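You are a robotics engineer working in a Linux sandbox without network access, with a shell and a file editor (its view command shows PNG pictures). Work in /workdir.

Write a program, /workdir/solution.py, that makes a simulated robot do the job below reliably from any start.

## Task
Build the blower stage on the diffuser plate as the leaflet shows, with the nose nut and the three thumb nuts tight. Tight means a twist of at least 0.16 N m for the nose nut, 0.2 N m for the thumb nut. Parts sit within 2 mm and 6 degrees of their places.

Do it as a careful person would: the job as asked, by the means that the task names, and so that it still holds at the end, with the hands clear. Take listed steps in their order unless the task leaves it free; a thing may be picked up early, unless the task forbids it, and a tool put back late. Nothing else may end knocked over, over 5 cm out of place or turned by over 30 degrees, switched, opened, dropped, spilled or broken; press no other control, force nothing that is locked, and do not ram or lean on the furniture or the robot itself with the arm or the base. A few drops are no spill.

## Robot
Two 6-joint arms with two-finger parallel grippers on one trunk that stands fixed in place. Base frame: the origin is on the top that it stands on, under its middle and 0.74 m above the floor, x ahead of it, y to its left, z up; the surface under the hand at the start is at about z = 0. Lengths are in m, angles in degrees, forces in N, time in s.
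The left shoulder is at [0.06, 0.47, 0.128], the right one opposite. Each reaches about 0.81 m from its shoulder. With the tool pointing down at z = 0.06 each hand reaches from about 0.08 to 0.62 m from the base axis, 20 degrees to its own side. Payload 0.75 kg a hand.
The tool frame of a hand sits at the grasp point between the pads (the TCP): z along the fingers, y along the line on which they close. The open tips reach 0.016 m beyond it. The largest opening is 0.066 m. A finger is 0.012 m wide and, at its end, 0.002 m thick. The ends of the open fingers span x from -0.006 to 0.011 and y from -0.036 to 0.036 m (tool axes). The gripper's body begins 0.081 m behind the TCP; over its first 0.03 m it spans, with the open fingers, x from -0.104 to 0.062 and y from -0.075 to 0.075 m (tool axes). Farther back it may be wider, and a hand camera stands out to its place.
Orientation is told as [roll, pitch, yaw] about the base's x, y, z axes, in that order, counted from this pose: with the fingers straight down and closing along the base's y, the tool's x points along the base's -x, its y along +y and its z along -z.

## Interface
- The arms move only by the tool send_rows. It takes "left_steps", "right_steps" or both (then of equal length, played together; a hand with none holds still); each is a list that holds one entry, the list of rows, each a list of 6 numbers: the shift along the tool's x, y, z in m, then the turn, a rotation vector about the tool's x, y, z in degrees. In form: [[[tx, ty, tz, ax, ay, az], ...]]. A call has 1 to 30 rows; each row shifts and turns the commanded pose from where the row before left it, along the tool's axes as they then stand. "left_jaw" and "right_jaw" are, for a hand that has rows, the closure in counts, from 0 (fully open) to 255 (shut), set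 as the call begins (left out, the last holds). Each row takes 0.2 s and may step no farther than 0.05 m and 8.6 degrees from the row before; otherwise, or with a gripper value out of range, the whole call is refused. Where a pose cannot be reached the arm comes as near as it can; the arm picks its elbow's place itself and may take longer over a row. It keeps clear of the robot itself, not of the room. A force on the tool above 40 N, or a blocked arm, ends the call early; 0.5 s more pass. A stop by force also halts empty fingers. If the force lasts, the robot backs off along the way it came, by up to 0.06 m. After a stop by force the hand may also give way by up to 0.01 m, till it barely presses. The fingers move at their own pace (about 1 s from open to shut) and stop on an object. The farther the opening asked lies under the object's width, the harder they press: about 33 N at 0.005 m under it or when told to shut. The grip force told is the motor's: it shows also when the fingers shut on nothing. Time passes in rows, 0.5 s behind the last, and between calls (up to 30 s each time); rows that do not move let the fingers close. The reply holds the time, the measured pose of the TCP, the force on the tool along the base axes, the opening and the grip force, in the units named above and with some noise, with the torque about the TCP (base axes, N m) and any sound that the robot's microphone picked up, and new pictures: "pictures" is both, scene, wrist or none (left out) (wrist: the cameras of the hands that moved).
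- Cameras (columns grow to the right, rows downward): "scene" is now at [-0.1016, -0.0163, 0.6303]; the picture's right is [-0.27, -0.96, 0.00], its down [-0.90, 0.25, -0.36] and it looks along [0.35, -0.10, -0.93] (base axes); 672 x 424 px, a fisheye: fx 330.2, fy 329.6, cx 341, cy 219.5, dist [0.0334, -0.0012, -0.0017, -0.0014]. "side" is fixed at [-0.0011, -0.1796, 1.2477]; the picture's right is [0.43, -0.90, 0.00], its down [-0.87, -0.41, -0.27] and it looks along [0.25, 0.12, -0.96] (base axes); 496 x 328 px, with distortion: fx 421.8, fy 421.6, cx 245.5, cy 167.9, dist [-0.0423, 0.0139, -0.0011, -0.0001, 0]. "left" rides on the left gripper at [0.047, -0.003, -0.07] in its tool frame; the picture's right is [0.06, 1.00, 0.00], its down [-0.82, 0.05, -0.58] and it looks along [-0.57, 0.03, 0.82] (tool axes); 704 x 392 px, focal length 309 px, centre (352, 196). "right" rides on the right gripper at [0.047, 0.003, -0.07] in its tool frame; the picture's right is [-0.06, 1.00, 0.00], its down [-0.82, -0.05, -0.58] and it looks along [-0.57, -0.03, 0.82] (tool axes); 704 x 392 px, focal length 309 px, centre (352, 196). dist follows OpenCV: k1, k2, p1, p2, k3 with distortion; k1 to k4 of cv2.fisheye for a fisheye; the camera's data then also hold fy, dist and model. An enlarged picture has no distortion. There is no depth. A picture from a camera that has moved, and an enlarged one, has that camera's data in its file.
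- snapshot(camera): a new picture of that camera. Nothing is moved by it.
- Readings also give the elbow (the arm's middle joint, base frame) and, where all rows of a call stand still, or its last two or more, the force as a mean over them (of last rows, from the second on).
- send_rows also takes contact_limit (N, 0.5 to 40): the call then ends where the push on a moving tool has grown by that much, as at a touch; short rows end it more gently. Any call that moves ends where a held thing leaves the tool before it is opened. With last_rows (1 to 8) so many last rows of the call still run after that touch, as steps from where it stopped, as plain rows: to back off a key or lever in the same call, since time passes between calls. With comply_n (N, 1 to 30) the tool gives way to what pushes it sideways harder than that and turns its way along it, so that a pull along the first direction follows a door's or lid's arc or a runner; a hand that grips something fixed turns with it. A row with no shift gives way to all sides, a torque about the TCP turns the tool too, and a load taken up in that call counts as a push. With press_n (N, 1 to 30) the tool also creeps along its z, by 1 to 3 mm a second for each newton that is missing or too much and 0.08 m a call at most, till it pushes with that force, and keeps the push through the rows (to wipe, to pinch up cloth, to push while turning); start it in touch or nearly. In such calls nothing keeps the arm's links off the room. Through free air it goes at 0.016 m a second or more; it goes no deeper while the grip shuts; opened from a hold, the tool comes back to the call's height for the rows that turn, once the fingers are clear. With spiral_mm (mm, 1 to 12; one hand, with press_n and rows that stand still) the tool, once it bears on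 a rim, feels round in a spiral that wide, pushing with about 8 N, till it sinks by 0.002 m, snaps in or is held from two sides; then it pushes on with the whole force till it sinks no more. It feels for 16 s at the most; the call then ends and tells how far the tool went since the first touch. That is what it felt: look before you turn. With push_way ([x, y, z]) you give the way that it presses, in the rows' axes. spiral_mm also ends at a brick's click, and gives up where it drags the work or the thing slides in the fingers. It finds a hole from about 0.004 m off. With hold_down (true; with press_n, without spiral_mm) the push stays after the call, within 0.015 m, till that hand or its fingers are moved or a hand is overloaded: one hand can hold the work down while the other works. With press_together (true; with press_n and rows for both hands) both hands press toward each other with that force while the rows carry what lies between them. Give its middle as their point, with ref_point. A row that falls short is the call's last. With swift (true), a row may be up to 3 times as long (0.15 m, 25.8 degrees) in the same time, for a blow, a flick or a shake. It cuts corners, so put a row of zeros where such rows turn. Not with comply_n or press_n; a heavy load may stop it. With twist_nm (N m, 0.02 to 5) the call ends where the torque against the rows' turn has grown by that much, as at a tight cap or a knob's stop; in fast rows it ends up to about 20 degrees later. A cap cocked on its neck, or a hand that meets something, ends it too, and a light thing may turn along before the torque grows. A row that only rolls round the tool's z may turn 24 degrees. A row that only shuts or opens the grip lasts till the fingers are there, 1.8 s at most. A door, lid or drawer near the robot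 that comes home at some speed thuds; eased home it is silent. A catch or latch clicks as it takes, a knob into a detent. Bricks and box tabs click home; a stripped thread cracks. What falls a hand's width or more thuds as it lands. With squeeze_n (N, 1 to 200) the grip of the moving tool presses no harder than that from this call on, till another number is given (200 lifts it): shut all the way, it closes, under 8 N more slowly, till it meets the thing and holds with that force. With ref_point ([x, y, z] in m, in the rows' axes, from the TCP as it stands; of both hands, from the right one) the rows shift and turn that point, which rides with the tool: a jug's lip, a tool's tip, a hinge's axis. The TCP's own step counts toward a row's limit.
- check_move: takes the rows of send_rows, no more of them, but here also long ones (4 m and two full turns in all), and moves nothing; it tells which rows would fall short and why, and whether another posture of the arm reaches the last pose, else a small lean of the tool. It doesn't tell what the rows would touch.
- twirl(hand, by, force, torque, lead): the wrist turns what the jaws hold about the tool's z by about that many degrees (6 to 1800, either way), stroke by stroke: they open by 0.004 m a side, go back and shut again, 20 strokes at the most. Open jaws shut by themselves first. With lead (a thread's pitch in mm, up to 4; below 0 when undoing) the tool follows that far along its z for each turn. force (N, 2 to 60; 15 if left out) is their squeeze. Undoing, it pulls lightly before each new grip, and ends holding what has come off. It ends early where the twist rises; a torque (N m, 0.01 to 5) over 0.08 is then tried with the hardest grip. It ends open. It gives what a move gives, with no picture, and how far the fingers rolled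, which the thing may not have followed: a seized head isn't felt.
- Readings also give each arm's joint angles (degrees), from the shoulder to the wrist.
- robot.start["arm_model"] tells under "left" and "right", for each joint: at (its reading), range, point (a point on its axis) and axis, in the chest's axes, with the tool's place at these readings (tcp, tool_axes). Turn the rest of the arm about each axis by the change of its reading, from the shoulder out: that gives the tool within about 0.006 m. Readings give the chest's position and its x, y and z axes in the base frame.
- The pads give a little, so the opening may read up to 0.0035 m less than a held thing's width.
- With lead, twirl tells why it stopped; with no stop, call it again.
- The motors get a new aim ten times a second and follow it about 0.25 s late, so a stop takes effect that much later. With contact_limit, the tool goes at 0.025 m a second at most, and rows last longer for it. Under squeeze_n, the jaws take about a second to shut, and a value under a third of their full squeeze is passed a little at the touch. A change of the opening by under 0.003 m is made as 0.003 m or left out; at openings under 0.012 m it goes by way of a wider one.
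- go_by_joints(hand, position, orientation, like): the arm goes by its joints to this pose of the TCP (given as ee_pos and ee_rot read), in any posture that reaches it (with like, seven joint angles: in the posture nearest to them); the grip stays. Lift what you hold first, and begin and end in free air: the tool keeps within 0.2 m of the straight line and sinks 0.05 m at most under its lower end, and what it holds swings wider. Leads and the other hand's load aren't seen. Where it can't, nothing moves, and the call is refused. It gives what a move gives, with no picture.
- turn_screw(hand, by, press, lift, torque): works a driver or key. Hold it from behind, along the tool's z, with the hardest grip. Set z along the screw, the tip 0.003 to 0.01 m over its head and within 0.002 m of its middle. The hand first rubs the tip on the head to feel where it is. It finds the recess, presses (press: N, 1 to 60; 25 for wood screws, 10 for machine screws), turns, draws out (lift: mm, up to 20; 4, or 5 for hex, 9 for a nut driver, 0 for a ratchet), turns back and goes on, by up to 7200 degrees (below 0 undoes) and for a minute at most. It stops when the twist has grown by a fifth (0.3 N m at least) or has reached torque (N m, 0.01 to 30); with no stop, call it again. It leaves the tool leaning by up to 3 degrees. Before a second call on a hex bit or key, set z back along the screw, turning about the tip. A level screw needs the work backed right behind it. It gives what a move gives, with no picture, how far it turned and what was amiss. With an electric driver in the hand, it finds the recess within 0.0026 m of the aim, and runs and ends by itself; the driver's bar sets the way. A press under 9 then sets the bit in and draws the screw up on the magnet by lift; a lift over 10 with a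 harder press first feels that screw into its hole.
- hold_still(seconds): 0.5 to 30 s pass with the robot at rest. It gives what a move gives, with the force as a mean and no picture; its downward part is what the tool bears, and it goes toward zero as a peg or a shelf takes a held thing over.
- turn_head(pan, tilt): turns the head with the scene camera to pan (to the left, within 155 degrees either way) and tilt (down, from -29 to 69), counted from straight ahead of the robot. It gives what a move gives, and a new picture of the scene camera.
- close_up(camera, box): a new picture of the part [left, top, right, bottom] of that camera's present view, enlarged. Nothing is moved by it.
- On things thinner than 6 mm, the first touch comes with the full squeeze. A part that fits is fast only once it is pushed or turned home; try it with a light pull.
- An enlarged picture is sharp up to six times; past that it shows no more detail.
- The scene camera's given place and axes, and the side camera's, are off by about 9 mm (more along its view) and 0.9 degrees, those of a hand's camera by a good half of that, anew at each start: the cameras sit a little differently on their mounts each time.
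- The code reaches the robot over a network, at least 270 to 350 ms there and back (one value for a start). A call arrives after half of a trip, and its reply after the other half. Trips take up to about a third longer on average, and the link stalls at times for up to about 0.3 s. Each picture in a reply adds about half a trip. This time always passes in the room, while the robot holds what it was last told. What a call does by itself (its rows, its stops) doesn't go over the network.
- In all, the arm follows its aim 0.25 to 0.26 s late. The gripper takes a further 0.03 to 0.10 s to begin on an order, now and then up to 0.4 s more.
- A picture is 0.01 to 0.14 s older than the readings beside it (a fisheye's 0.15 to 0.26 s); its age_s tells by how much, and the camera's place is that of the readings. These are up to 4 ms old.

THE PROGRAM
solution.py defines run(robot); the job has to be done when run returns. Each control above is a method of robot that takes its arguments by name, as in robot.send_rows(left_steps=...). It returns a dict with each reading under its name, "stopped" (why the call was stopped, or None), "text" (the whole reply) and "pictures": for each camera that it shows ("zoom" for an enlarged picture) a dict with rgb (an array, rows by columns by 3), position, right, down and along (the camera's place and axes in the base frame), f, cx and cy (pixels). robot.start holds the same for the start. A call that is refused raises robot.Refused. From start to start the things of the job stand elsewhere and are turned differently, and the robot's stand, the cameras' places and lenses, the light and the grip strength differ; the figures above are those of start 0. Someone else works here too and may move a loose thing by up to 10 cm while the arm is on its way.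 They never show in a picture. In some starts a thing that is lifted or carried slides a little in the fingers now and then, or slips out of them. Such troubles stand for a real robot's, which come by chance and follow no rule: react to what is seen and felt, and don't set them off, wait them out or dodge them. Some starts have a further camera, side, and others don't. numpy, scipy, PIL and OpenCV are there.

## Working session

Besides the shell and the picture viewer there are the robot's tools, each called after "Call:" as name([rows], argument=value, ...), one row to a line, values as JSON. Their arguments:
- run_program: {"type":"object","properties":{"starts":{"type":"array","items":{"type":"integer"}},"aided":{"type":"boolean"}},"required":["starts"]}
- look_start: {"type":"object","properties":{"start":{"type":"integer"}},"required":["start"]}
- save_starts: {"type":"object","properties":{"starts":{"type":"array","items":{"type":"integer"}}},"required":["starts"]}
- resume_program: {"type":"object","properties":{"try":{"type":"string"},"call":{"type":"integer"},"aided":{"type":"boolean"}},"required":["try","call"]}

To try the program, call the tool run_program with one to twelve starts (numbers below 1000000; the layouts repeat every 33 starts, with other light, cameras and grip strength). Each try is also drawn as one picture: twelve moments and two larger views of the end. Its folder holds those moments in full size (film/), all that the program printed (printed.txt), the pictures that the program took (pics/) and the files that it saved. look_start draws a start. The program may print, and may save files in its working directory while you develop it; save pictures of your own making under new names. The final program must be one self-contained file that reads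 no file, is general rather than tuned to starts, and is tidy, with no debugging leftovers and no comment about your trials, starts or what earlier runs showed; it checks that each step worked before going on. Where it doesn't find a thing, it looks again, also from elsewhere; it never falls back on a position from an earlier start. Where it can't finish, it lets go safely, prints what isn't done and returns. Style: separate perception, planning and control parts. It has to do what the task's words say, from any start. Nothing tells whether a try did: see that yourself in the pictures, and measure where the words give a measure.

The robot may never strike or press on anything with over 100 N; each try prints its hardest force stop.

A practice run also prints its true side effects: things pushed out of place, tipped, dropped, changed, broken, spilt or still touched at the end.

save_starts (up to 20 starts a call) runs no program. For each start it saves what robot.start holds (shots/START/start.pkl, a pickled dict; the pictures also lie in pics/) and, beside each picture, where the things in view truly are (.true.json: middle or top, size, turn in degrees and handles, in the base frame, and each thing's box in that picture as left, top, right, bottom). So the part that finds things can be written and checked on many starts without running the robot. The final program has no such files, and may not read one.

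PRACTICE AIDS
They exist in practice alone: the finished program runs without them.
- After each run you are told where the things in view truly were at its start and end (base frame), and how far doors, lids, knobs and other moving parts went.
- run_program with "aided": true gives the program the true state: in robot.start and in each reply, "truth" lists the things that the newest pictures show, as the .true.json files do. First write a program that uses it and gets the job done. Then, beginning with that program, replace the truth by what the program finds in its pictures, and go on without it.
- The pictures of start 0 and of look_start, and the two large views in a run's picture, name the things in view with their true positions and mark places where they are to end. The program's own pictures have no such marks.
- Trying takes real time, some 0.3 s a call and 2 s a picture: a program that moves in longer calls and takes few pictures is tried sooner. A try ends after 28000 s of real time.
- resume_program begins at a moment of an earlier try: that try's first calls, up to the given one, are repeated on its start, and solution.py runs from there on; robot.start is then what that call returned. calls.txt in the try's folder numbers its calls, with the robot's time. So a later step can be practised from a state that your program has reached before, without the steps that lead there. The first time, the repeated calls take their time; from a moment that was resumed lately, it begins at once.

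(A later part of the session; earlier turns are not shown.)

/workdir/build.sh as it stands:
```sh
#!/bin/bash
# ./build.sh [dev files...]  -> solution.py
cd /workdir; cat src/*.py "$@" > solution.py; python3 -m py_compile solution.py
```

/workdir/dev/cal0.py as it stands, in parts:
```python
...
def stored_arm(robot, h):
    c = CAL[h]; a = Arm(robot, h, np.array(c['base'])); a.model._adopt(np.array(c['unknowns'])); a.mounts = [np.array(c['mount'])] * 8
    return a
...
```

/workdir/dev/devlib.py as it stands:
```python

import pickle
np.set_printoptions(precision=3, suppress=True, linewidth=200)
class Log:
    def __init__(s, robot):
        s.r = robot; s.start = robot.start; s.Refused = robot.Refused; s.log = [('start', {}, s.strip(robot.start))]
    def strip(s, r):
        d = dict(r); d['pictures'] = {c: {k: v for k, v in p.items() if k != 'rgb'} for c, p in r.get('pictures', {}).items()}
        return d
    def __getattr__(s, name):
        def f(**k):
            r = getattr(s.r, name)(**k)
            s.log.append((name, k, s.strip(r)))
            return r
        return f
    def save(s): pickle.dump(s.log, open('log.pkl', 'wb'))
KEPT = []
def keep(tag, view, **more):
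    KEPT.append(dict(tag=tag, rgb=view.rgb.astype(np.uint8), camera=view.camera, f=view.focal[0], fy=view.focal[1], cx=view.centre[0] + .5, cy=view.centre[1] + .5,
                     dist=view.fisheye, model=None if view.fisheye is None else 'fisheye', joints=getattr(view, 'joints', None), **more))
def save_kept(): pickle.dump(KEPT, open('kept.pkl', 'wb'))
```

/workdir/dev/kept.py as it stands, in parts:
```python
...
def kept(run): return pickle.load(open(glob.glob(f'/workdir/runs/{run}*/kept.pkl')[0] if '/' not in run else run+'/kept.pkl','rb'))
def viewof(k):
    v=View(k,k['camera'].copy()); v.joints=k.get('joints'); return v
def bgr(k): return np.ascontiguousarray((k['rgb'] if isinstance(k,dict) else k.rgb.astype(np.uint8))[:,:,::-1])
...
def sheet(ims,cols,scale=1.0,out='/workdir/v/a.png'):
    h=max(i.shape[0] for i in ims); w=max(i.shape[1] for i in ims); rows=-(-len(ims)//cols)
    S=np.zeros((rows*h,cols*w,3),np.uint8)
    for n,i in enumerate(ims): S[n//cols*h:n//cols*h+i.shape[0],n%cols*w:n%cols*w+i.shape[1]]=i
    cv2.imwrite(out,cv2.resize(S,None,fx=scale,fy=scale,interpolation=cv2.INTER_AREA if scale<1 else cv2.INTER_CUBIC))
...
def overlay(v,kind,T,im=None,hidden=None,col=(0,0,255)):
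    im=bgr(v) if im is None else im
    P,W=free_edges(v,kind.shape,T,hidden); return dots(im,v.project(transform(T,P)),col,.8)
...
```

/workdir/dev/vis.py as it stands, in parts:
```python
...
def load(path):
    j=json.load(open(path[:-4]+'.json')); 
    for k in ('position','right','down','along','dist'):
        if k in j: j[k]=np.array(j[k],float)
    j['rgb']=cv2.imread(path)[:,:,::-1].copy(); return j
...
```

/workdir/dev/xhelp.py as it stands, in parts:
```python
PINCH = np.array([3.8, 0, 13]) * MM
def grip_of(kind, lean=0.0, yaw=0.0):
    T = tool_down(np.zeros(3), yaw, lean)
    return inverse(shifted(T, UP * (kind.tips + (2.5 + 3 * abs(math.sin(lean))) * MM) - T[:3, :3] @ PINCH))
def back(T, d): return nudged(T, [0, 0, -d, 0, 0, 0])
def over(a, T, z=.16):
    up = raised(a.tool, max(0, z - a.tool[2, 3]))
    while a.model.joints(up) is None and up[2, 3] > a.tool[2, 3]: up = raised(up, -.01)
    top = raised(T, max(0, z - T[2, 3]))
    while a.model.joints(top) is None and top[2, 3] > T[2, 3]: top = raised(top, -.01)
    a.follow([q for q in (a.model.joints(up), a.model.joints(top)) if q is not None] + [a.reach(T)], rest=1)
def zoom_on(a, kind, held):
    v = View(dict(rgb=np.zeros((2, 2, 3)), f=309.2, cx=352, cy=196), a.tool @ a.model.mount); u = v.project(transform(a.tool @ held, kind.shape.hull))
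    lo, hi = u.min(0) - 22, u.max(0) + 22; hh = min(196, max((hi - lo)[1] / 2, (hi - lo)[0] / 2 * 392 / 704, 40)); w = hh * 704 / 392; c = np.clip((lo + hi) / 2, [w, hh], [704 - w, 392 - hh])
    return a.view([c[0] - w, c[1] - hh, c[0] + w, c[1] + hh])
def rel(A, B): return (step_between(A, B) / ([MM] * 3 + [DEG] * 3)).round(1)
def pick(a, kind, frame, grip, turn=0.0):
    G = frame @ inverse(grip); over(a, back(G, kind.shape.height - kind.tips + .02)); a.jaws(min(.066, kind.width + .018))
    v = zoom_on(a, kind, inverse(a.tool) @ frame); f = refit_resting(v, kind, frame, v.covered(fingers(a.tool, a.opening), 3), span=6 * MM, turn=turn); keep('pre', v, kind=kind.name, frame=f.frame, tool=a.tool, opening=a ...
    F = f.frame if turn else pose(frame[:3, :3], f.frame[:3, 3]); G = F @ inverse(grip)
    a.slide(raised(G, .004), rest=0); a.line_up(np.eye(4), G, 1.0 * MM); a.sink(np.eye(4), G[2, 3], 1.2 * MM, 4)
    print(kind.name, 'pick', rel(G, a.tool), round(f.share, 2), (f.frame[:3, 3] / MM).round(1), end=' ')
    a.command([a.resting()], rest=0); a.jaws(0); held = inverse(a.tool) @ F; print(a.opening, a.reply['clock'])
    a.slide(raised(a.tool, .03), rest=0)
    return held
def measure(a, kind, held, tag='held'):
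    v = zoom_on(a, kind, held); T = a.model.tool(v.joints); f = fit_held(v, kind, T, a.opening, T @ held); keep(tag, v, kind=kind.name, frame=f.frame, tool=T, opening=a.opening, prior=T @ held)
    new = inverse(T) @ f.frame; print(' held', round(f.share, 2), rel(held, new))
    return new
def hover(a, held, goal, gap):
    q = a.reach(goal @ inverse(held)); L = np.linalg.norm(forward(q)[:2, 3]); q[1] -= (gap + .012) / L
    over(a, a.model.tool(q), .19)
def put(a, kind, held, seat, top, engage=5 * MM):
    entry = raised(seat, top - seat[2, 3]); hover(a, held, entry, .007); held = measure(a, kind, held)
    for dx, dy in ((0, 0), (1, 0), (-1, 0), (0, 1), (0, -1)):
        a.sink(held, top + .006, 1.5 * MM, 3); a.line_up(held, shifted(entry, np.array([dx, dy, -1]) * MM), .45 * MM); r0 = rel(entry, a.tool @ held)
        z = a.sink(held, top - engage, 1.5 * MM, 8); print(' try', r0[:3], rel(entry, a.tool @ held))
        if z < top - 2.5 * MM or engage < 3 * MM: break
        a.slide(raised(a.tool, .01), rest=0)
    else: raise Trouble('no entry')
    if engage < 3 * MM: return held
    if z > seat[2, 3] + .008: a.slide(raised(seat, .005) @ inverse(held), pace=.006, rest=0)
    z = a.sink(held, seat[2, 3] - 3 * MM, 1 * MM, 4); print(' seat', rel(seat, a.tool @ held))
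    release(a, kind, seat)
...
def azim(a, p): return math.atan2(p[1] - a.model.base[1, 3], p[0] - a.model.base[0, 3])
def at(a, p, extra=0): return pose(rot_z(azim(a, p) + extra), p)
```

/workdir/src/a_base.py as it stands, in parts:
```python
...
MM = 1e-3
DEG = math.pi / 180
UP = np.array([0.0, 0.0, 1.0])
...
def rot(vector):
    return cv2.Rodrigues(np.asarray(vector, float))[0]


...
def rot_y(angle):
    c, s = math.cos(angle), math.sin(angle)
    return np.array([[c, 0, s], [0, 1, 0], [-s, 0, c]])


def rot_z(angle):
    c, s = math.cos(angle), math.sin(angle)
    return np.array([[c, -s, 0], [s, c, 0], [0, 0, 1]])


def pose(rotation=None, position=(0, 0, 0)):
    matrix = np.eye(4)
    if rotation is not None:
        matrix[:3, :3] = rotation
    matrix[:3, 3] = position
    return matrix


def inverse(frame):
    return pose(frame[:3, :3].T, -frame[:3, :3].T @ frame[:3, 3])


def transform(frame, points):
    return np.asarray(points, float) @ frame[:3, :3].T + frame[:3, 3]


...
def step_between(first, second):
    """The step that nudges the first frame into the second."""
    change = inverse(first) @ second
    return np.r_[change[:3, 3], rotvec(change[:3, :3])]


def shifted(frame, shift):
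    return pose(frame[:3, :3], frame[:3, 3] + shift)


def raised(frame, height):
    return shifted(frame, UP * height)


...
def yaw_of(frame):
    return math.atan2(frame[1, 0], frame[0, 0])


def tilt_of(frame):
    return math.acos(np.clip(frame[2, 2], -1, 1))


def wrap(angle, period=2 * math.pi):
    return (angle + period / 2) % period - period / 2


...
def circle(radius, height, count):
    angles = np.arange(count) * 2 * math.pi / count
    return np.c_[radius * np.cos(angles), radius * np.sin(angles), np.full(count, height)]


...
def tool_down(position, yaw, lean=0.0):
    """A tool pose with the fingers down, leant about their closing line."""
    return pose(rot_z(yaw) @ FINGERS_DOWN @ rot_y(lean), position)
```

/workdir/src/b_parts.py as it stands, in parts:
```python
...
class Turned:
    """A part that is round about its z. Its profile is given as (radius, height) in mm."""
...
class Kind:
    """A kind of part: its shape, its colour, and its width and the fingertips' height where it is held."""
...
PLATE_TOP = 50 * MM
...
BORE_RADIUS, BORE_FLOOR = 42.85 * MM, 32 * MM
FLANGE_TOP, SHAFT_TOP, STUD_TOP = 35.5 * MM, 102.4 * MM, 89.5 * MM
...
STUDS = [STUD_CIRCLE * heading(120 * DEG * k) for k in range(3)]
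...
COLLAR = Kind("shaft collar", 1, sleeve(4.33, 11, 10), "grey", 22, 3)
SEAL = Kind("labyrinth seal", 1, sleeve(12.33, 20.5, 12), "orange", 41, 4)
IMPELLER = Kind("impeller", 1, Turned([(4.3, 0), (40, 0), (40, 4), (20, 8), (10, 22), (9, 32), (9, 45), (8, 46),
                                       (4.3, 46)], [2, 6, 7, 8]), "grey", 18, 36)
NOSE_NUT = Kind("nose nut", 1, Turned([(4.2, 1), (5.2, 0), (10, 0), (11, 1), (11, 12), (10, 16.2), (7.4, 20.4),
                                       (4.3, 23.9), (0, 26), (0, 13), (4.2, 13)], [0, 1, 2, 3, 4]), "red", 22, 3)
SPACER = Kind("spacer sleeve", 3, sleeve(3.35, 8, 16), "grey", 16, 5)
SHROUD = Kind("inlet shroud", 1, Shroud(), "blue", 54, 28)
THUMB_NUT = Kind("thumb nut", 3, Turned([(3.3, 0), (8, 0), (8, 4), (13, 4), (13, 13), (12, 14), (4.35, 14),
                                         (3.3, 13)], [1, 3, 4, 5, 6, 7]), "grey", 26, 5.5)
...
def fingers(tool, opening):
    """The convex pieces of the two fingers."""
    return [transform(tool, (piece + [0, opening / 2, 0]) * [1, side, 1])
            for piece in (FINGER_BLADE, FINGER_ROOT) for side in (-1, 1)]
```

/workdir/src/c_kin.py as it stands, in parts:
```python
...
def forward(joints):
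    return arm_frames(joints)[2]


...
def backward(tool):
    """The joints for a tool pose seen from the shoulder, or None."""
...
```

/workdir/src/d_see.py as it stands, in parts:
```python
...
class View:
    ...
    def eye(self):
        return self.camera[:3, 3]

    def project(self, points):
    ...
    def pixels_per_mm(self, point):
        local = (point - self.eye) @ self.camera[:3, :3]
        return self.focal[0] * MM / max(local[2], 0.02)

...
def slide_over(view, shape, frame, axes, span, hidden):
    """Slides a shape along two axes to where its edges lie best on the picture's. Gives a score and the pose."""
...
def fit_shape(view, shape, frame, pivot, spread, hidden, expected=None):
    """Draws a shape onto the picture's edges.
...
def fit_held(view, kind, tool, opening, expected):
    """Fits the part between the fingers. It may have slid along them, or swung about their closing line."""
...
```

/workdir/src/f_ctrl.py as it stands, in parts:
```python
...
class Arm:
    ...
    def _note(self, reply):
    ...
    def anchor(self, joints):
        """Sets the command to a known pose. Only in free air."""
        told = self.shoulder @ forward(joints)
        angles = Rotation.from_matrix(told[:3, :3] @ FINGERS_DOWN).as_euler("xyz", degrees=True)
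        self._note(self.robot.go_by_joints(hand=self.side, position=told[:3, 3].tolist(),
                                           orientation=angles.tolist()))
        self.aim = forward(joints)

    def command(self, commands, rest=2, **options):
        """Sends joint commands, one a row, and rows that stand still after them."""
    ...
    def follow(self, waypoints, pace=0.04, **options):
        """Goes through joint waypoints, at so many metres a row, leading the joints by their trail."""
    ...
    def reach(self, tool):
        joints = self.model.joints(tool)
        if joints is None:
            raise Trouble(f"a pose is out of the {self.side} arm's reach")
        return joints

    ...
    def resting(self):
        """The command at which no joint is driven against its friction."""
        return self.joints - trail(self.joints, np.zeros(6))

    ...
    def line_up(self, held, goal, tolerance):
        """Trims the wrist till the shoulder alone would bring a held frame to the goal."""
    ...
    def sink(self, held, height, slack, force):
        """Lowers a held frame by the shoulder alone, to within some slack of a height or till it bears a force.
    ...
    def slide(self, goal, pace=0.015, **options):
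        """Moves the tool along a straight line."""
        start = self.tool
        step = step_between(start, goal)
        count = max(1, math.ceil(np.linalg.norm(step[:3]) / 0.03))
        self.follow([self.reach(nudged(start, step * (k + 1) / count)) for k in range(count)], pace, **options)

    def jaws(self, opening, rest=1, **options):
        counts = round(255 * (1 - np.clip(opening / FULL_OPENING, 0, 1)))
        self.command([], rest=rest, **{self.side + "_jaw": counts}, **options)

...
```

View /workdir/v/a.png

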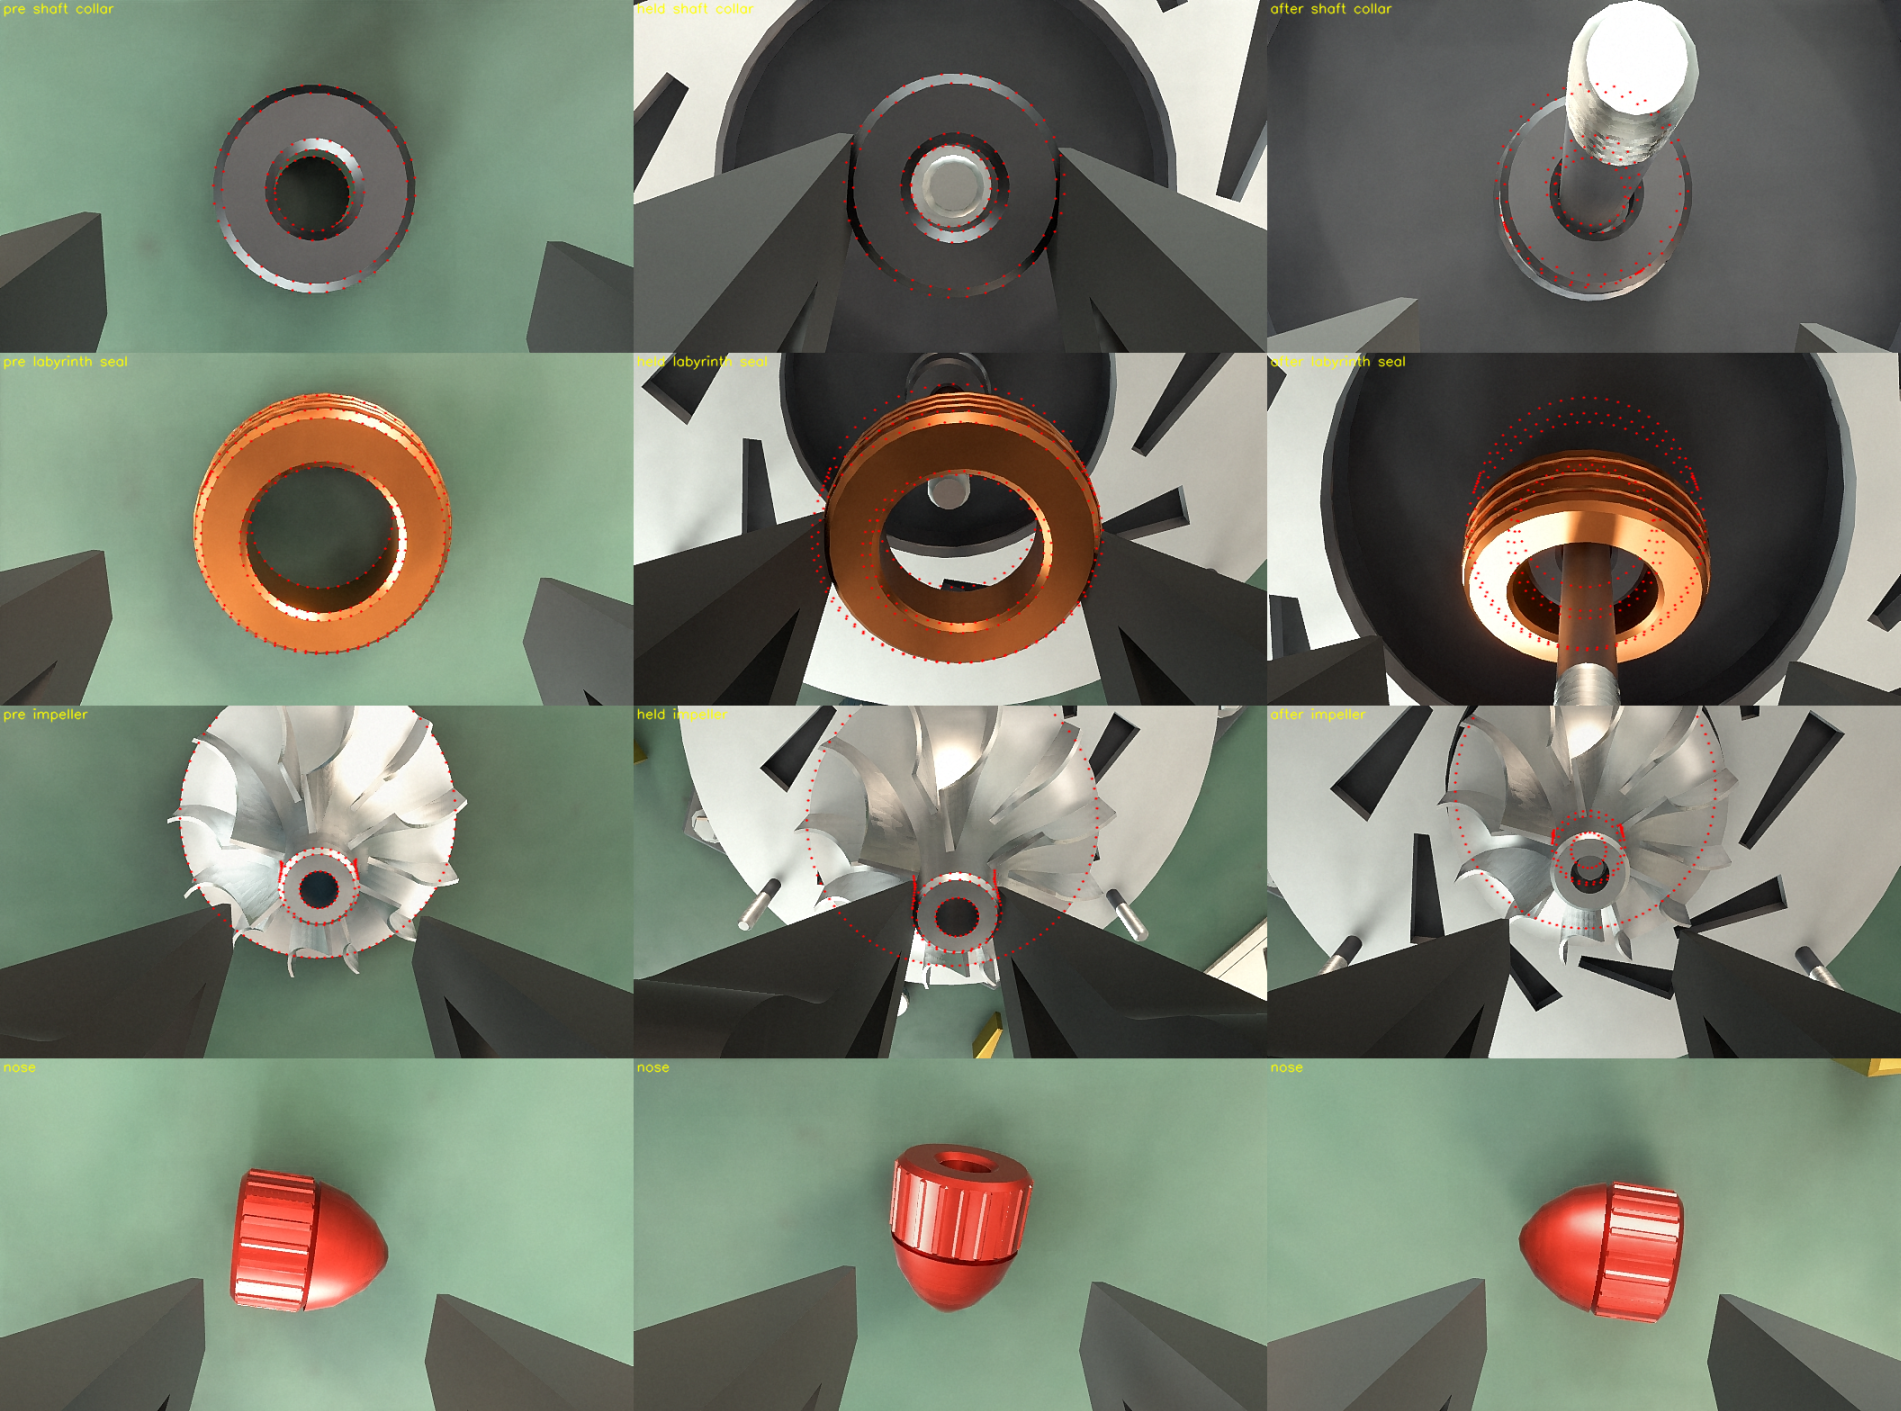

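```bash
cd /workdir && cat > /tmp/a.py <<'E'
exec(open('/workdir/dev/kept.py').read())
K=kept('020'); ims=[]
k=K[4]; v=viewof(k); im=bgr(k).copy(); overlay(v,SEAL,k['prior'],im); ims.append(im)
T=k['tool']; print('prior in tool',(inverse(T)@k['prior'])[:3,3]/MM)
pr=k['prior'].copy(); h=inverse(T)@pr; 
for dy in (-1,0,1):
    h2=h.copy(); h2[1,3]=dy*MM
    f=fit_held(v,SEAL,T,k['opening'],T@h2); print(dy,f.share,(inverse(T)@f.frame)[:3,3]/MM, step_between(T@h2,f.frame)[3:]/DEG)
    if dy==0: ims.append(overlay(v,SEAL,f.frame))
k=K[5]; v=viewof(k); best=None
for z in (32,36,40,44):
  for tx in (-15,0,15):
    for ty in (-15,0,15):
        F=pose(rot([tx*DEG,ty*DEG,0]),[0,0,z*MM]); s,F=slide_over(v,SEAL.shape,F,np.eye(3)[:2],6*MM,None)
        f=fit_shape(v,SEAL.shape,F,F,[5*MM]*3+[10*DEG]*2+[1e-4],None)
        if best is None or f.share>best.share: best=f
print(best.share,best.frame[:3,3]/MM,best.frame[:3,2]); ims.append(overlay(v,SEAL,best.frame)); ims.append(bgr(k))
sheet(ims,2,1.3)
E
python3 /tmp/a.py; ls runs/020*/ runs/020*/film
```

```text
prior in tool [ 4.788 -0.85  20.299]
-1 0.2979591836734694 [ 3.16  -0.902 23.231] [  0.178 -11.204   0.043]
0 0.8252032520325203 [ 5.282  0.386 20.258] [ 0.112  0.269 -0.05 ]
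1 0.4879032258064516 [ 4.195  0.672 21.732] [-0.066 -2.027  0.045]
0.34701492537313433 [ 1.781 -4.556 32.56 ] [ 0.246 -0.296  0.923]
runs/020_start0/:
calls.txt
film
film.png
kept.pkl
log.pkl
pics
printed.txt
solution.py

runs/020_start0/film:
00_0s.png
01_14s.png
02_30s.png
03_41s.png
04_51s.png
05_61s.png
06_82s.png
07_92s.png
08_106s.png
09_120s.png
10_136s.png
11_148s.png
```

View /workdir/v/a.png

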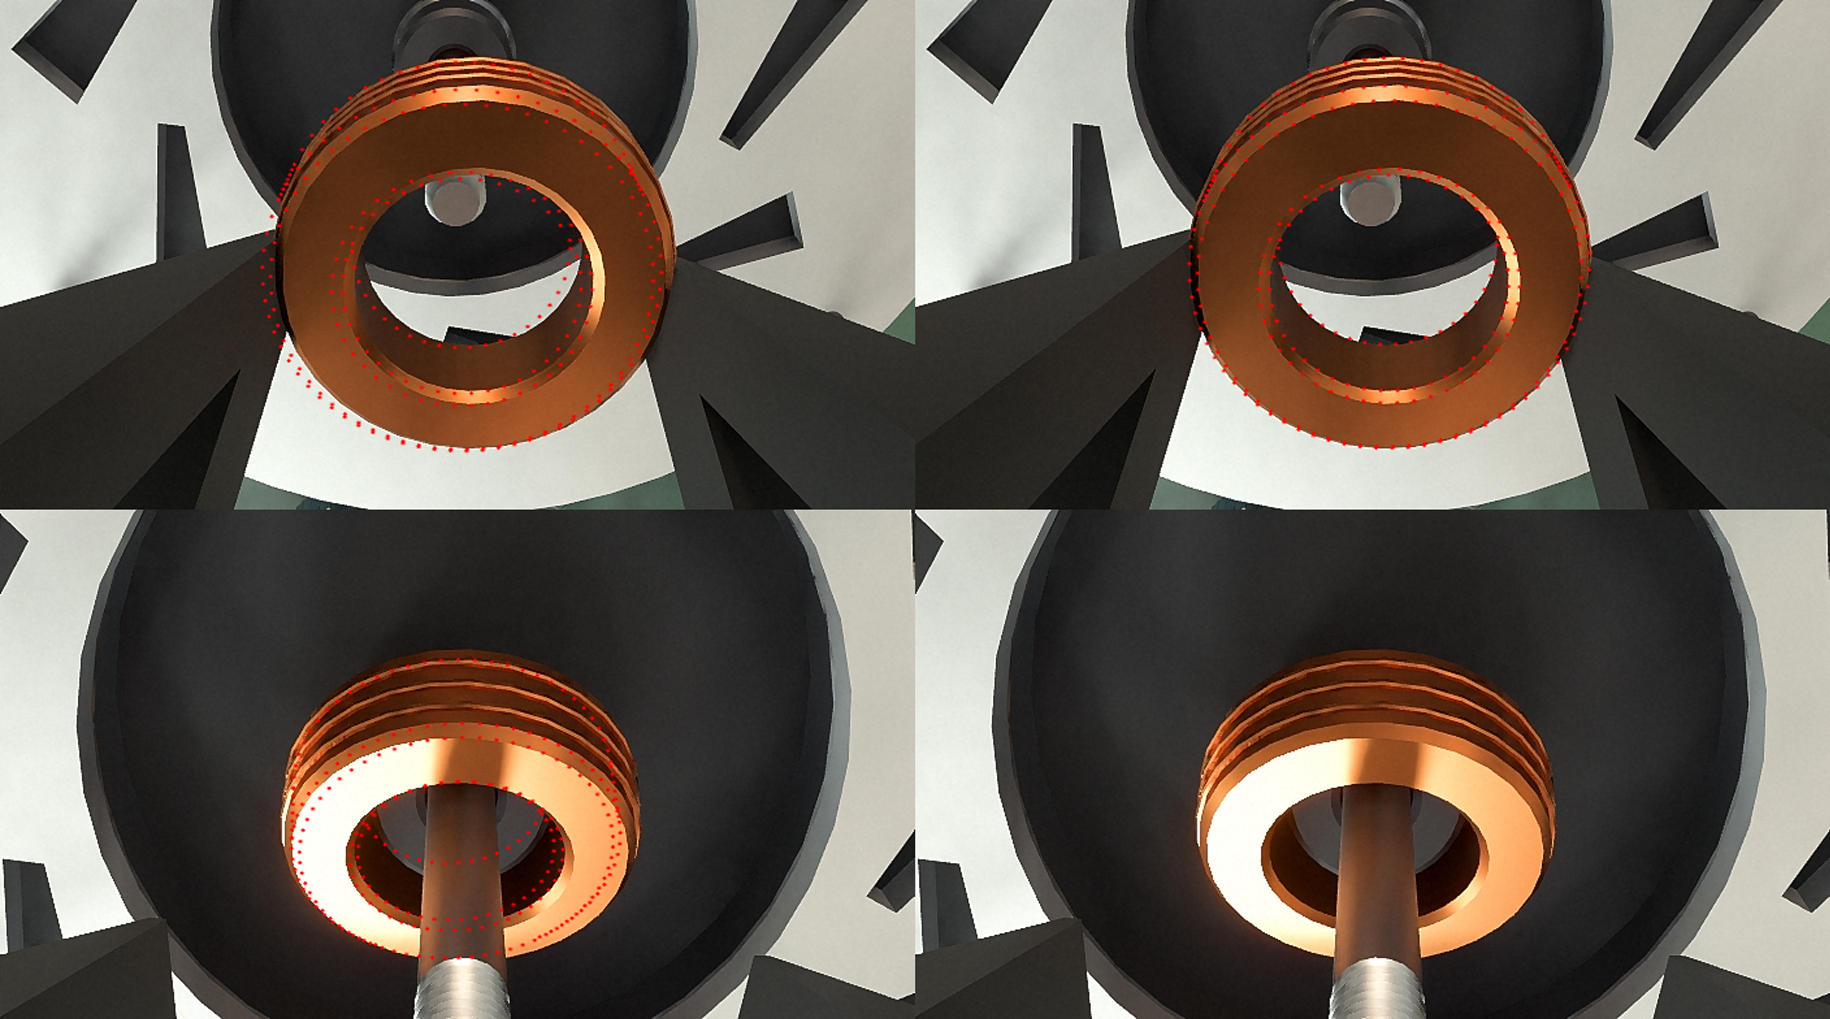

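```bash
cd /workdir && cat > /tmp/a.py <<'E'
exec(open('/workdir/dev/kept.py').read())
K=kept('020'); ims=[]
for k in K[9:]:
    v=viewof(k); best=None
    for yaw in range(0,360,15):
        R=rot_z(yaw*DEG)@rot_y(90*DEG); F=pose(R,np.array([.006,.308,.011])-R[:,2]*.012)
        s,F=slide_over(v,NOSE_NUT.shape,F,np.eye(3)[:2],10*MM,None)
        f=fit_shape(v,NOSE_NUT.shape,F,pose(None,transform(F,UP*.008)),[5*MM]*2+[.7*MM]+[.5*DEG]*2+[10*DEG],None)
        if best is None or f.share>best.share: best=f
    print(best.share,best.frame[:3,3]/MM,math.degrees(math.atan2(best.frame[1,2],best.frame[0,2])))
    im=overlay(v,NOSE_NUT,best.frame,col=(255,255,0)); c=v.project(transform(best.frame,UP*.012)).astype(int)
    ims.append(cv2.resize(im[c[1]-110:c[1]+110,c[0]-110:c[0]+110],None,fx=3,fy=3,interpolation=cv2.INTER_CUBIC))
sheet(ims,3,1)
E
python3 /tmp/a.py
```

```text
0.5108695652173914 [ -7.476 308.414  10.972] -2.362001283972116
0.3877551020408163 [ -7.675 310.921  11.277] -12.647234264550725
0.42696629213483145 [ -7.244 311.194  10.996] -12.336452021695784
```

View /workdir/v/a.png

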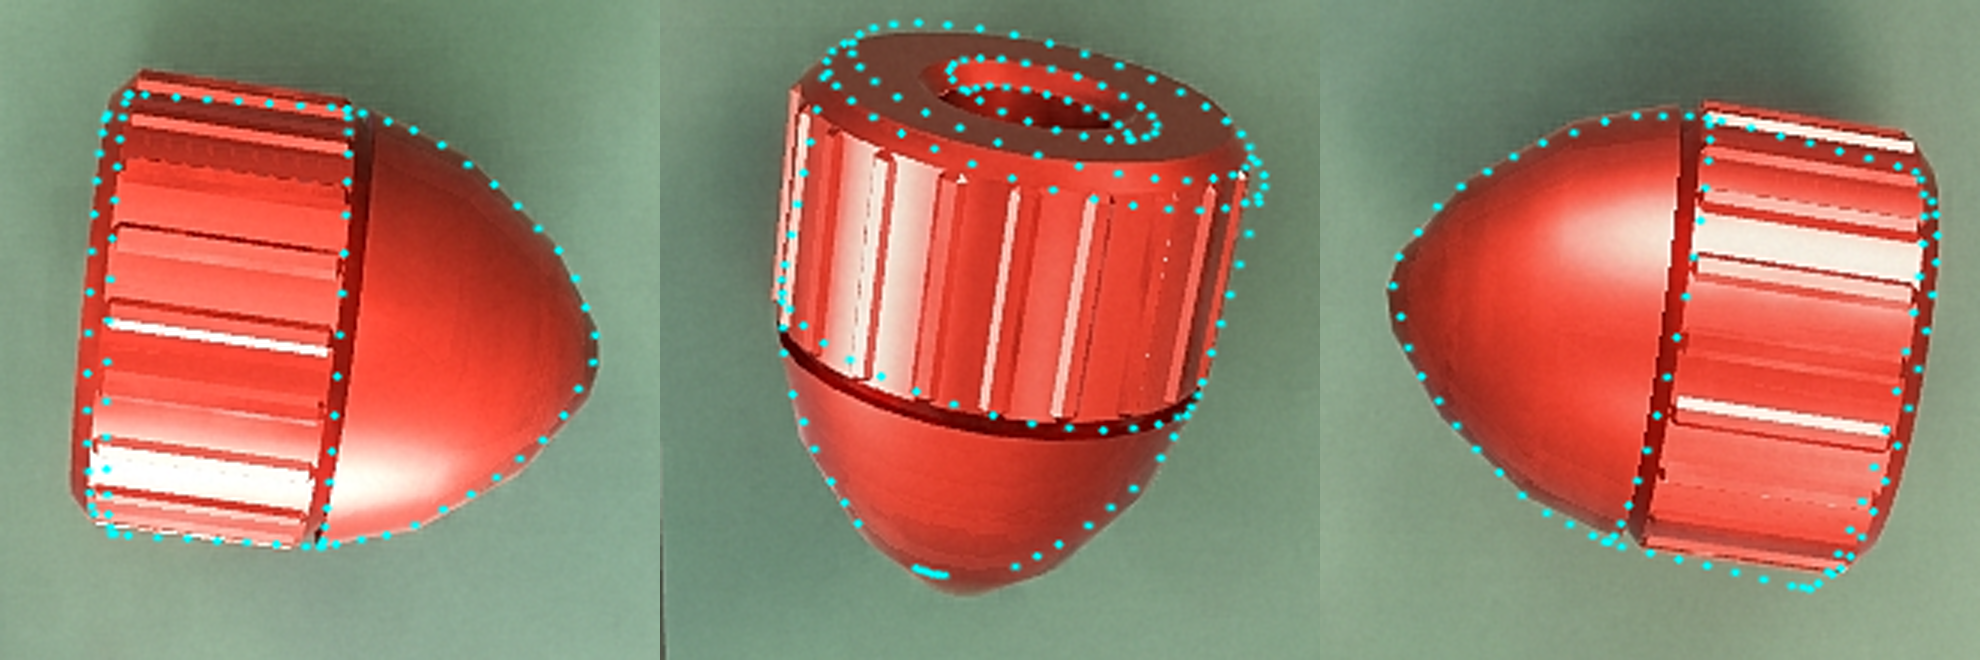

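```bash
cd /workdir && cat > /tmp/a.py <<'E'
exec(open('/workdir/dev/kept.py').read())
K=kept('020')[9:]+[k for k in kept('009') if k['tag']=='nose']
print(len(K))
V=[viewof(k) for k in K]; C=[]
for v in V:
    rg=cv2.GaussianBlur(v.rgb[...,0]-v.rgb[...,1],(0,0),.7); m=(rg>12).astype(np.uint8)&(v.rgb[...,1]-v.rgb[...,2]<40)
    m=cv2.morphologyEx(m,cv2.MORPH_CLOSE,np.ones((5,5)))
    c=max(cv2.findContours(m,0,1)[0],key=cv2.contourArea)[:,0].astype(float); C.append(c)
A=np.arange(48)*2*np.pi/48; D=np.c_[np.cos(A),np.sin(A)]
def prof(p): return [(p[0]-1.3,0),(p[0],1.1),(p[0],p[1]),(p[2],13.2),(p[3],16.5),(p[4],20),(p[5],23.5),(p[6],25.3),(0.01,p[7])]
def res(x):
    p=x[4:12]; R=rot_z(x[2])@rot_y(90*DEG); F=pose(R,np.array([x[0],x[1],x[3]])*MM); P=transform(F,np.vstack([circle(r*MM,z*MM,48) for r,z in prof(p)])); out=[]
    for i,(v,c) in enumerate(zip(V,C)):
        u=v.project(P)+x[12+2*i:14+2*i]; out.append(((u@D.T).max(0)-(c@D.T).max(0)-.3)/v.pixels_per_mm(F[:3,3])); out.append(x[12+2*i:14+2*i]/v.pixels_per_mm(F[:3,3])*.5)
    return np.concatenate(out)
x=least_squares(res,np.r_[-7.4,309,-.05,11,11.3,12,11,10,7.5,4.3,2,26,np.zeros(2*len(V))],loss='soft_l1',f_scale=.2).x
print(x[:4],np.degrees(x[2]),np.round(prof(x[4:12]),2).tolist(),x[12:],np.std(res(x)))
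E
python3 /tmp/a.py; python3 - <<'E'
import json,glob
for f in glob.glob('/workdir/shots/0/pics/*.true.json'):
    for t in json.load(open(f))['things']:
        if 'nose' in t['name'] or 'thumb' in t['name']: print(t)
E
```

```text
7
[ -7.789 309.631  -0.118  11.578] -6.7430902515788 [[10.05, 0.0], [11.35, 1.1], [11.35, 11.95], [3.96, 13.2], [10.0, 16.5], [8.2, 20.0], [5.32, 23.5], [2.9, 25.3], [0.01, 26.39]] [-0.383  0.137  0.32  -0.478  1.129 -0.656  0.398  2.854  0.75  -0.758  0.438  0.167 -2.575 -7.08 ] 0.09114706640959169
```

```bash
cd /workdir && python3 - <<'E'
import re
s=open('src/b_parts.py').read()
a=s.index('NOSE_NUT = '); b=s.index('SPACER = ')
s=s[:a]+'''NOSE_NUT = Kind("nose nut", 1, Turned([(4.2, 1), (5.2, 0), (10, 0), (11.35, 1.1), (11.35, 12), (10.8, 13.2),
                                       (10, 16.5), (8.2, 20), (5.3, 23.5), (2.7, 25.5), (0, 26.3), (0, 13),
                                       (4.2, 13)], [0, 1, 2, 3, 4]), "red", 22.7, 3)
'''+s[b:]
open('src/b_parts.py','w').write(s)
s=open('dev/xhelp.py').read()
s=s.replace('''def grip_of(kind, lean=0.0, yaw=0.0):
    T = tool_down(np.zeros(3), yaw, lean)
    return inverse(shifted(T, UP * (kind.tips + (2.5 + 3 * abs(math.sin(lean))) * MM) - T[:3, :3] @ PINCH))''','''def grip_of(kind, lean=0.0, yaw=0.0, x=3.8):
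    T = tool_down(np.zeros(3), yaw, lean)
    return inverse(shifted(T, UP * (kind.tips + (2.5 + 3 * abs(math.sin(lean))) * MM) - T[:3, :3] @ np.array([x, 0, 13]) * MM))''')
s=s.replace("held = inverse(a.tool) @ F; print","held = inverse(a.tool) @ F; held[1, 3] = 0; print")
open('dev/xhelp.py','w').write(s)
E
cat > dev/e12.py <<'E'

def say(r): print('   ', r['clock'], r['stopped'], [l for l in r['text'].split('\n') if not l.startswith(('left_', 'right_', 'chest', 'head', 'clock'))])
def screw(a, kind, held, axis, top, torque, lead):
    entry = at(a, axis + UP * top); hover(a, held, entry, .007); held = measure(a, kind, held)
    a.sink(held, top + .006, 1.5 * MM, 3); a.line_up(held, raised(entry, -.001), .4 * MM); r0 = rel(entry, a.tool @ held)
    z = a.sink(held, top - .012, 1.5 * MM, 5); print(' nut', r0[:3], rel(entry, a.tool @ held)); keep('on', zoom_on(a, kind, held), kind=kind.name, frame=a.tool @ held)
    for n in range(6):
        r = a.robot.twirl(hand=a.side, by=720, force=15, torque=torque, lead=lead); a._note(r); say(r); print('   ', rel(entry, a.tool @ held), a.opening, a.joints / DEG)
        keep('twirl', zoom_on(a, kind, held), kind=kind.name, frame=a.tool @ held)
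        if 'twist' in r['text'] or r['stopped']: break
    rows = [[0, 0, -.02, 0, 0, 0]] * 3; a._note(a.robot.send_rows(**{a.side + '_steps': [rows]})); a.anchor(a.joints)
def main(robot):
    a = stored_arm(robot, 'left'); robot.go_by_joints(hand='right', position=[0.25, -.5, 0.25], orientation=[0, 0, 0])
    a.anchor(backward(inverse(a.shoulder) @ tool_down([0.25, .35, 0.22], 0)))
    for kind, p, z, top in ((COLLAR, (.102, .343), FLANGE_TOP, SHAFT_TOP), (SEAL, (.381, .28), BORE_FLOOR, FLANGE_TOP + .01), (IMPELLER, (.505, .375), FLANGE_TOP + .01, SHAFT_TOP)):
        held = pick(a, kind, at(a, np.array([p[0] - .31, p[1], 0])), grip_of(kind, 25 * DEG if kind is COLLAR else 0))
        if kind is SEAL: hover(a, held, at(a, UP * SHAFT_TOP), .007); a.slide(at(a, UP * .075) @ inverse(held))
        put(a, kind, held, at(a, UP * z, 0), top, kind is SEAL)
    # stand the nut up
    kind = NOSE_NUT; yaw = -6.7 * DEG; F = pose(rot_z(yaw) @ rot_y(90 * DEG), [-.0078, .3096, .0115]); c = transform(F, UP * .008)
    G = tool_down(np.zeros(3), yaw, 33 * DEG); G = shifted(G, c - G[:3, :3] @ np.array([3.8, 0, 11]) * MM); print(G[:3, 2], a.reach(G) / DEG)
    over(a, back(G, .04), .14); a.jaws(.04); a.slide(raised(G, .004), rest=0); a.line_up(np.eye(4), G, 1.0 * MM); a.sink(np.eye(4), G[2, 3], 1.2 * MM, 4); print('nose pick', rel(G, a.tool))
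    a.command([a.resting()], rest=0); a.jaws(0); held = inverse(a.tool) @ F; held[1, 3] = 0; print(a.opening); a.slide(raised(a.tool, .04), rest=0)
    held = measure(a, kind, held)
    P = tool_down(np.zeros(3), azim(a, c), -45 * DEG); P = shifted(P, c * [1, 1, 0] - (P @ held)[:3, 3]); P = raised(P, -transform(P @ held, kind.shape.hull)[:, 2].min()); print('tilt', tilt_of(P @ held) / DEG, transform(P, np.vstack(fingers(np.eye(4), .022)))[:, 2].min())
    over(a, raised(P, .015), .08); z = a.sink(np.eye(4), P[2, 3] - .001, 1 * MM, 3); print('stand', rel(P, a.tool))
    a.command([a.resting()], rest=0); a.jaws(.04); a.slide(back(a.tool, .04), rest=1); keep('stood', zoom_on(a, kind, inverse(a.tool) @ pose(None, c * [1, 1, 0])))
    held = pick(a, kind, at(a, c * [1, 1, 0]), grip_of(kind, x=0.3))
    screw(a, kind, held, np.zeros(3), SHAFT_TOP, .25, 1.25)
    a.follow([backward(inverse(a.shoulder) @ tool_down([0.25, .5, 0.25], 0))])
    a = stored_arm(robot, 'right'); a.anchor(backward(inverse(a.shoulder) @ tool_down([0.25, -.45, 0.22], 0)))
    for p, k, lean in (((.158, -.174), 1, 0), ((.45, -.068), 0, -10), ((.087, -.3), 2, 0)):
        held = pick(a, SPACER, at(a, np.array([p[0] - .31, p[1], 0])), grip_of(SPACER, lean * DEG))
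        put(a, SPACER, held, at(a, STUDS[k] + UP * PLATE_TOP), STUD_TOP)
    F = pose(rot_z(-137 * DEG), [.397 - .31, -.417, 0]); best = None
    held = pick(a, SHROUD, F, grip_of(SHROUD, 0, azim(a, F[:3, 3]) + 137 * DEG), turn=60 * DEG)
    seat = min((pose(rot_z(120 * k * DEG), UP * .066) for k in range(3)), key=lambda S: abs(wrap(yaw_of(S @ inverse(held)) + math.pi - azim(a, S[:3, 3]))))
    put(a, SHROUD, held, seat, STUD_TOP)
    for p, k in (((.363, -.151), 2), ((.228, -.45), 1)):
        held = pick(a, THUMB_NUT, at(a, np.array([p[0] - .31, p[1], 0])), grip_of(THUMB_NUT, x=0.3))
        screw(a, THUMB_NUT, held, STUDS[k], STUD_TOP, .3, 1.0)
E
python3 - <<'E'
s=open('/workdir/dev/xhelp.py').read()
s=s.replace('''def put(a, kind, held, seat, top, engage=5 * MM):
    entry = raised(seat, top - seat[2, 3]); hover(a, held, entry, .007); held = measure(a, kind, held)''','''def put(a, kind, held, seat, top, there=False, engage=5 * MM):
    entry = raised(seat, top - seat[2, 3])
    if not there: hover(a, held, entry, .007)
    else:
        q = a.reach(entry @ inverse(held)); q[1] -= .019 / np.linalg.norm(forward(q)[:2, 3]); a.follow([q], rest=1)
    held = measure(a, kind, held)''')
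open('/workdir/dev/xhelp.py','w').write(s)
E
./build.sh dev/devlib.py dev/cal0.py dev/xhelp.py dev/e12.py
```

```text
(no output)
```

Call:
run_program(starts=[0])

```text
start 0: the program crashed; ended at 18 s after 11 calls; force stops 0; side effects: stage collar is still touched; picture: runs/021_start0/film.png
truly, at the start (base frame, m): diffuser vane middle [0.275, 0.259, 0.011], turned 97.0 degrees; diffuser vane middle [0.163, -0.071, 0.011], turned 149.0 degrees; diffuser vane middle [0.205, 0.182, 0.011], turned 92.0 degrees; diffuser vane middle [0.257, 0.445, 0.011], turned -103.0 degrees; diffuser vane middle [0.059, 0.068, 0.011], turned -85.0 degrees; diffuser vane middle [0.218, 0.232, 0.011], turned -6.0 degrees; diffuser vane middle [0.209, 0.397, 0.011], turned 137.0 degrees; diffuser vane middle [0.436, -0.143, 0.011], turned -77.0 degrees; diffuser vane middle [0.086, 0.226, 0.011], turned -164.0 degrees; shaft collar middle [0.102, 0.343, 0.005], turned -175.0 degrees; labyrinth seal middle [0.381, 0.28, 0.006], turned 106.0 degrees; stage impeller middle [0.505, 0.375, 0.023], turned 130.0 degrees; inlet shroud middle [0.397, -0.417, 0.023], turned -137.0 degrees; spacer sleeve middle [0.158, -0.174, 0.008], turned 70.0 degrees; spacer sleeve middle [0.087, -0.3, 0.008], turned -27.0 degrees; spacer sleeve middle [0.45, -0.068, 0.008], turned -170.0 degrees
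truly, at the end (base frame, m): diffuser vane middle [0.275, 0.259, 0.011], turned 97.0 degrees; diffuser vane middle [0.163, -0.071, 0.011], turned 149.0 degrees; diffuser vane middle [0.205, 0.182, 0.011], turned 92.0 degrees; diffuser vane middle [0.257, 0.445, 0.011], turned -103.0 degrees; diffuser vane middle [0.059, 0.068, 0.011], turned -85.0 degrees; diffuser vane middle [0.218, 0.232, 0.011], turned -6.0 degrees; diffuser vane middle [0.209, 0.397, 0.011], turned 137.0 degrees; diffuser vane middle [0.436, -0.143, 0.011], turned -77.0 degrees; diffuser vane middle [0.086, 0.226, 0.011], turned -164.0 degrees; shaft collar middle [0.104, 0.341, 0.035], turned -174.0 degrees; labyrinth seal middle [0.381, 0.28, 0.006], turned 106.0 degrees; stage impeller middle [0.505, 0.375, 0.023], turned 130.0 degrees; inlet shroud middle [0.397, -0.417, 0.023], turned -137.0 degrees; spacer sleeve middle [0.158, -0.174, 0.008], turned 70.0 degrees; spacer sleeve middle [0.087, -0.3, 0.008], turned -27.0 degrees; nose nut middle [0.316, 0.308, 0.011], turned -64.0 degrees
shaft collar pick [ 0.1  0.6 -0.  -0.1  0.2 -0.1] 0.98 [-208.3  342.5    0.2] 0.0205 16.5
Traceback (most recent call last):
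  File "solution.py", line 901, in run
    try: main(robot)
         ~~~~^^^^^^^
  File "solution.py", line 974, in main
    put(a, kind, held, at(a, UP * z, 0), top, kind is SEAL)
    ~~~^^^^^^^^^^^^^^^^^^^^^^^^^^^^^^^^^^^^^^^^^^^^^^^^^^^^
  File "solution.py", line 938, in put
    if not there: hover(a, held, entry, .007)
                  ~~~~~^^^^^^^^^^^^^^^^^^^^^^
  File "solution.py", line 934, in hover
    q = a.reach(goal @ inverse(held)); L = np.linalg.norm(forward(q)[:2, 3]); q[1] -= (gap + .012) / L
  File "solution.py", line 785, in reach
    raise Trouble(f"a pose is out of the {self.side} arm's reach")
<run_path>.Trouble: a pose is out of the left arm's reach
```

```bash
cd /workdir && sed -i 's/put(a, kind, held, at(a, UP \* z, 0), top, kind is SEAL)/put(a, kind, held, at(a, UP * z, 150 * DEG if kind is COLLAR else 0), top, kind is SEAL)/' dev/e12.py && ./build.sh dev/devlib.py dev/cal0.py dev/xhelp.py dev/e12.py
```

```text
(no output)
```

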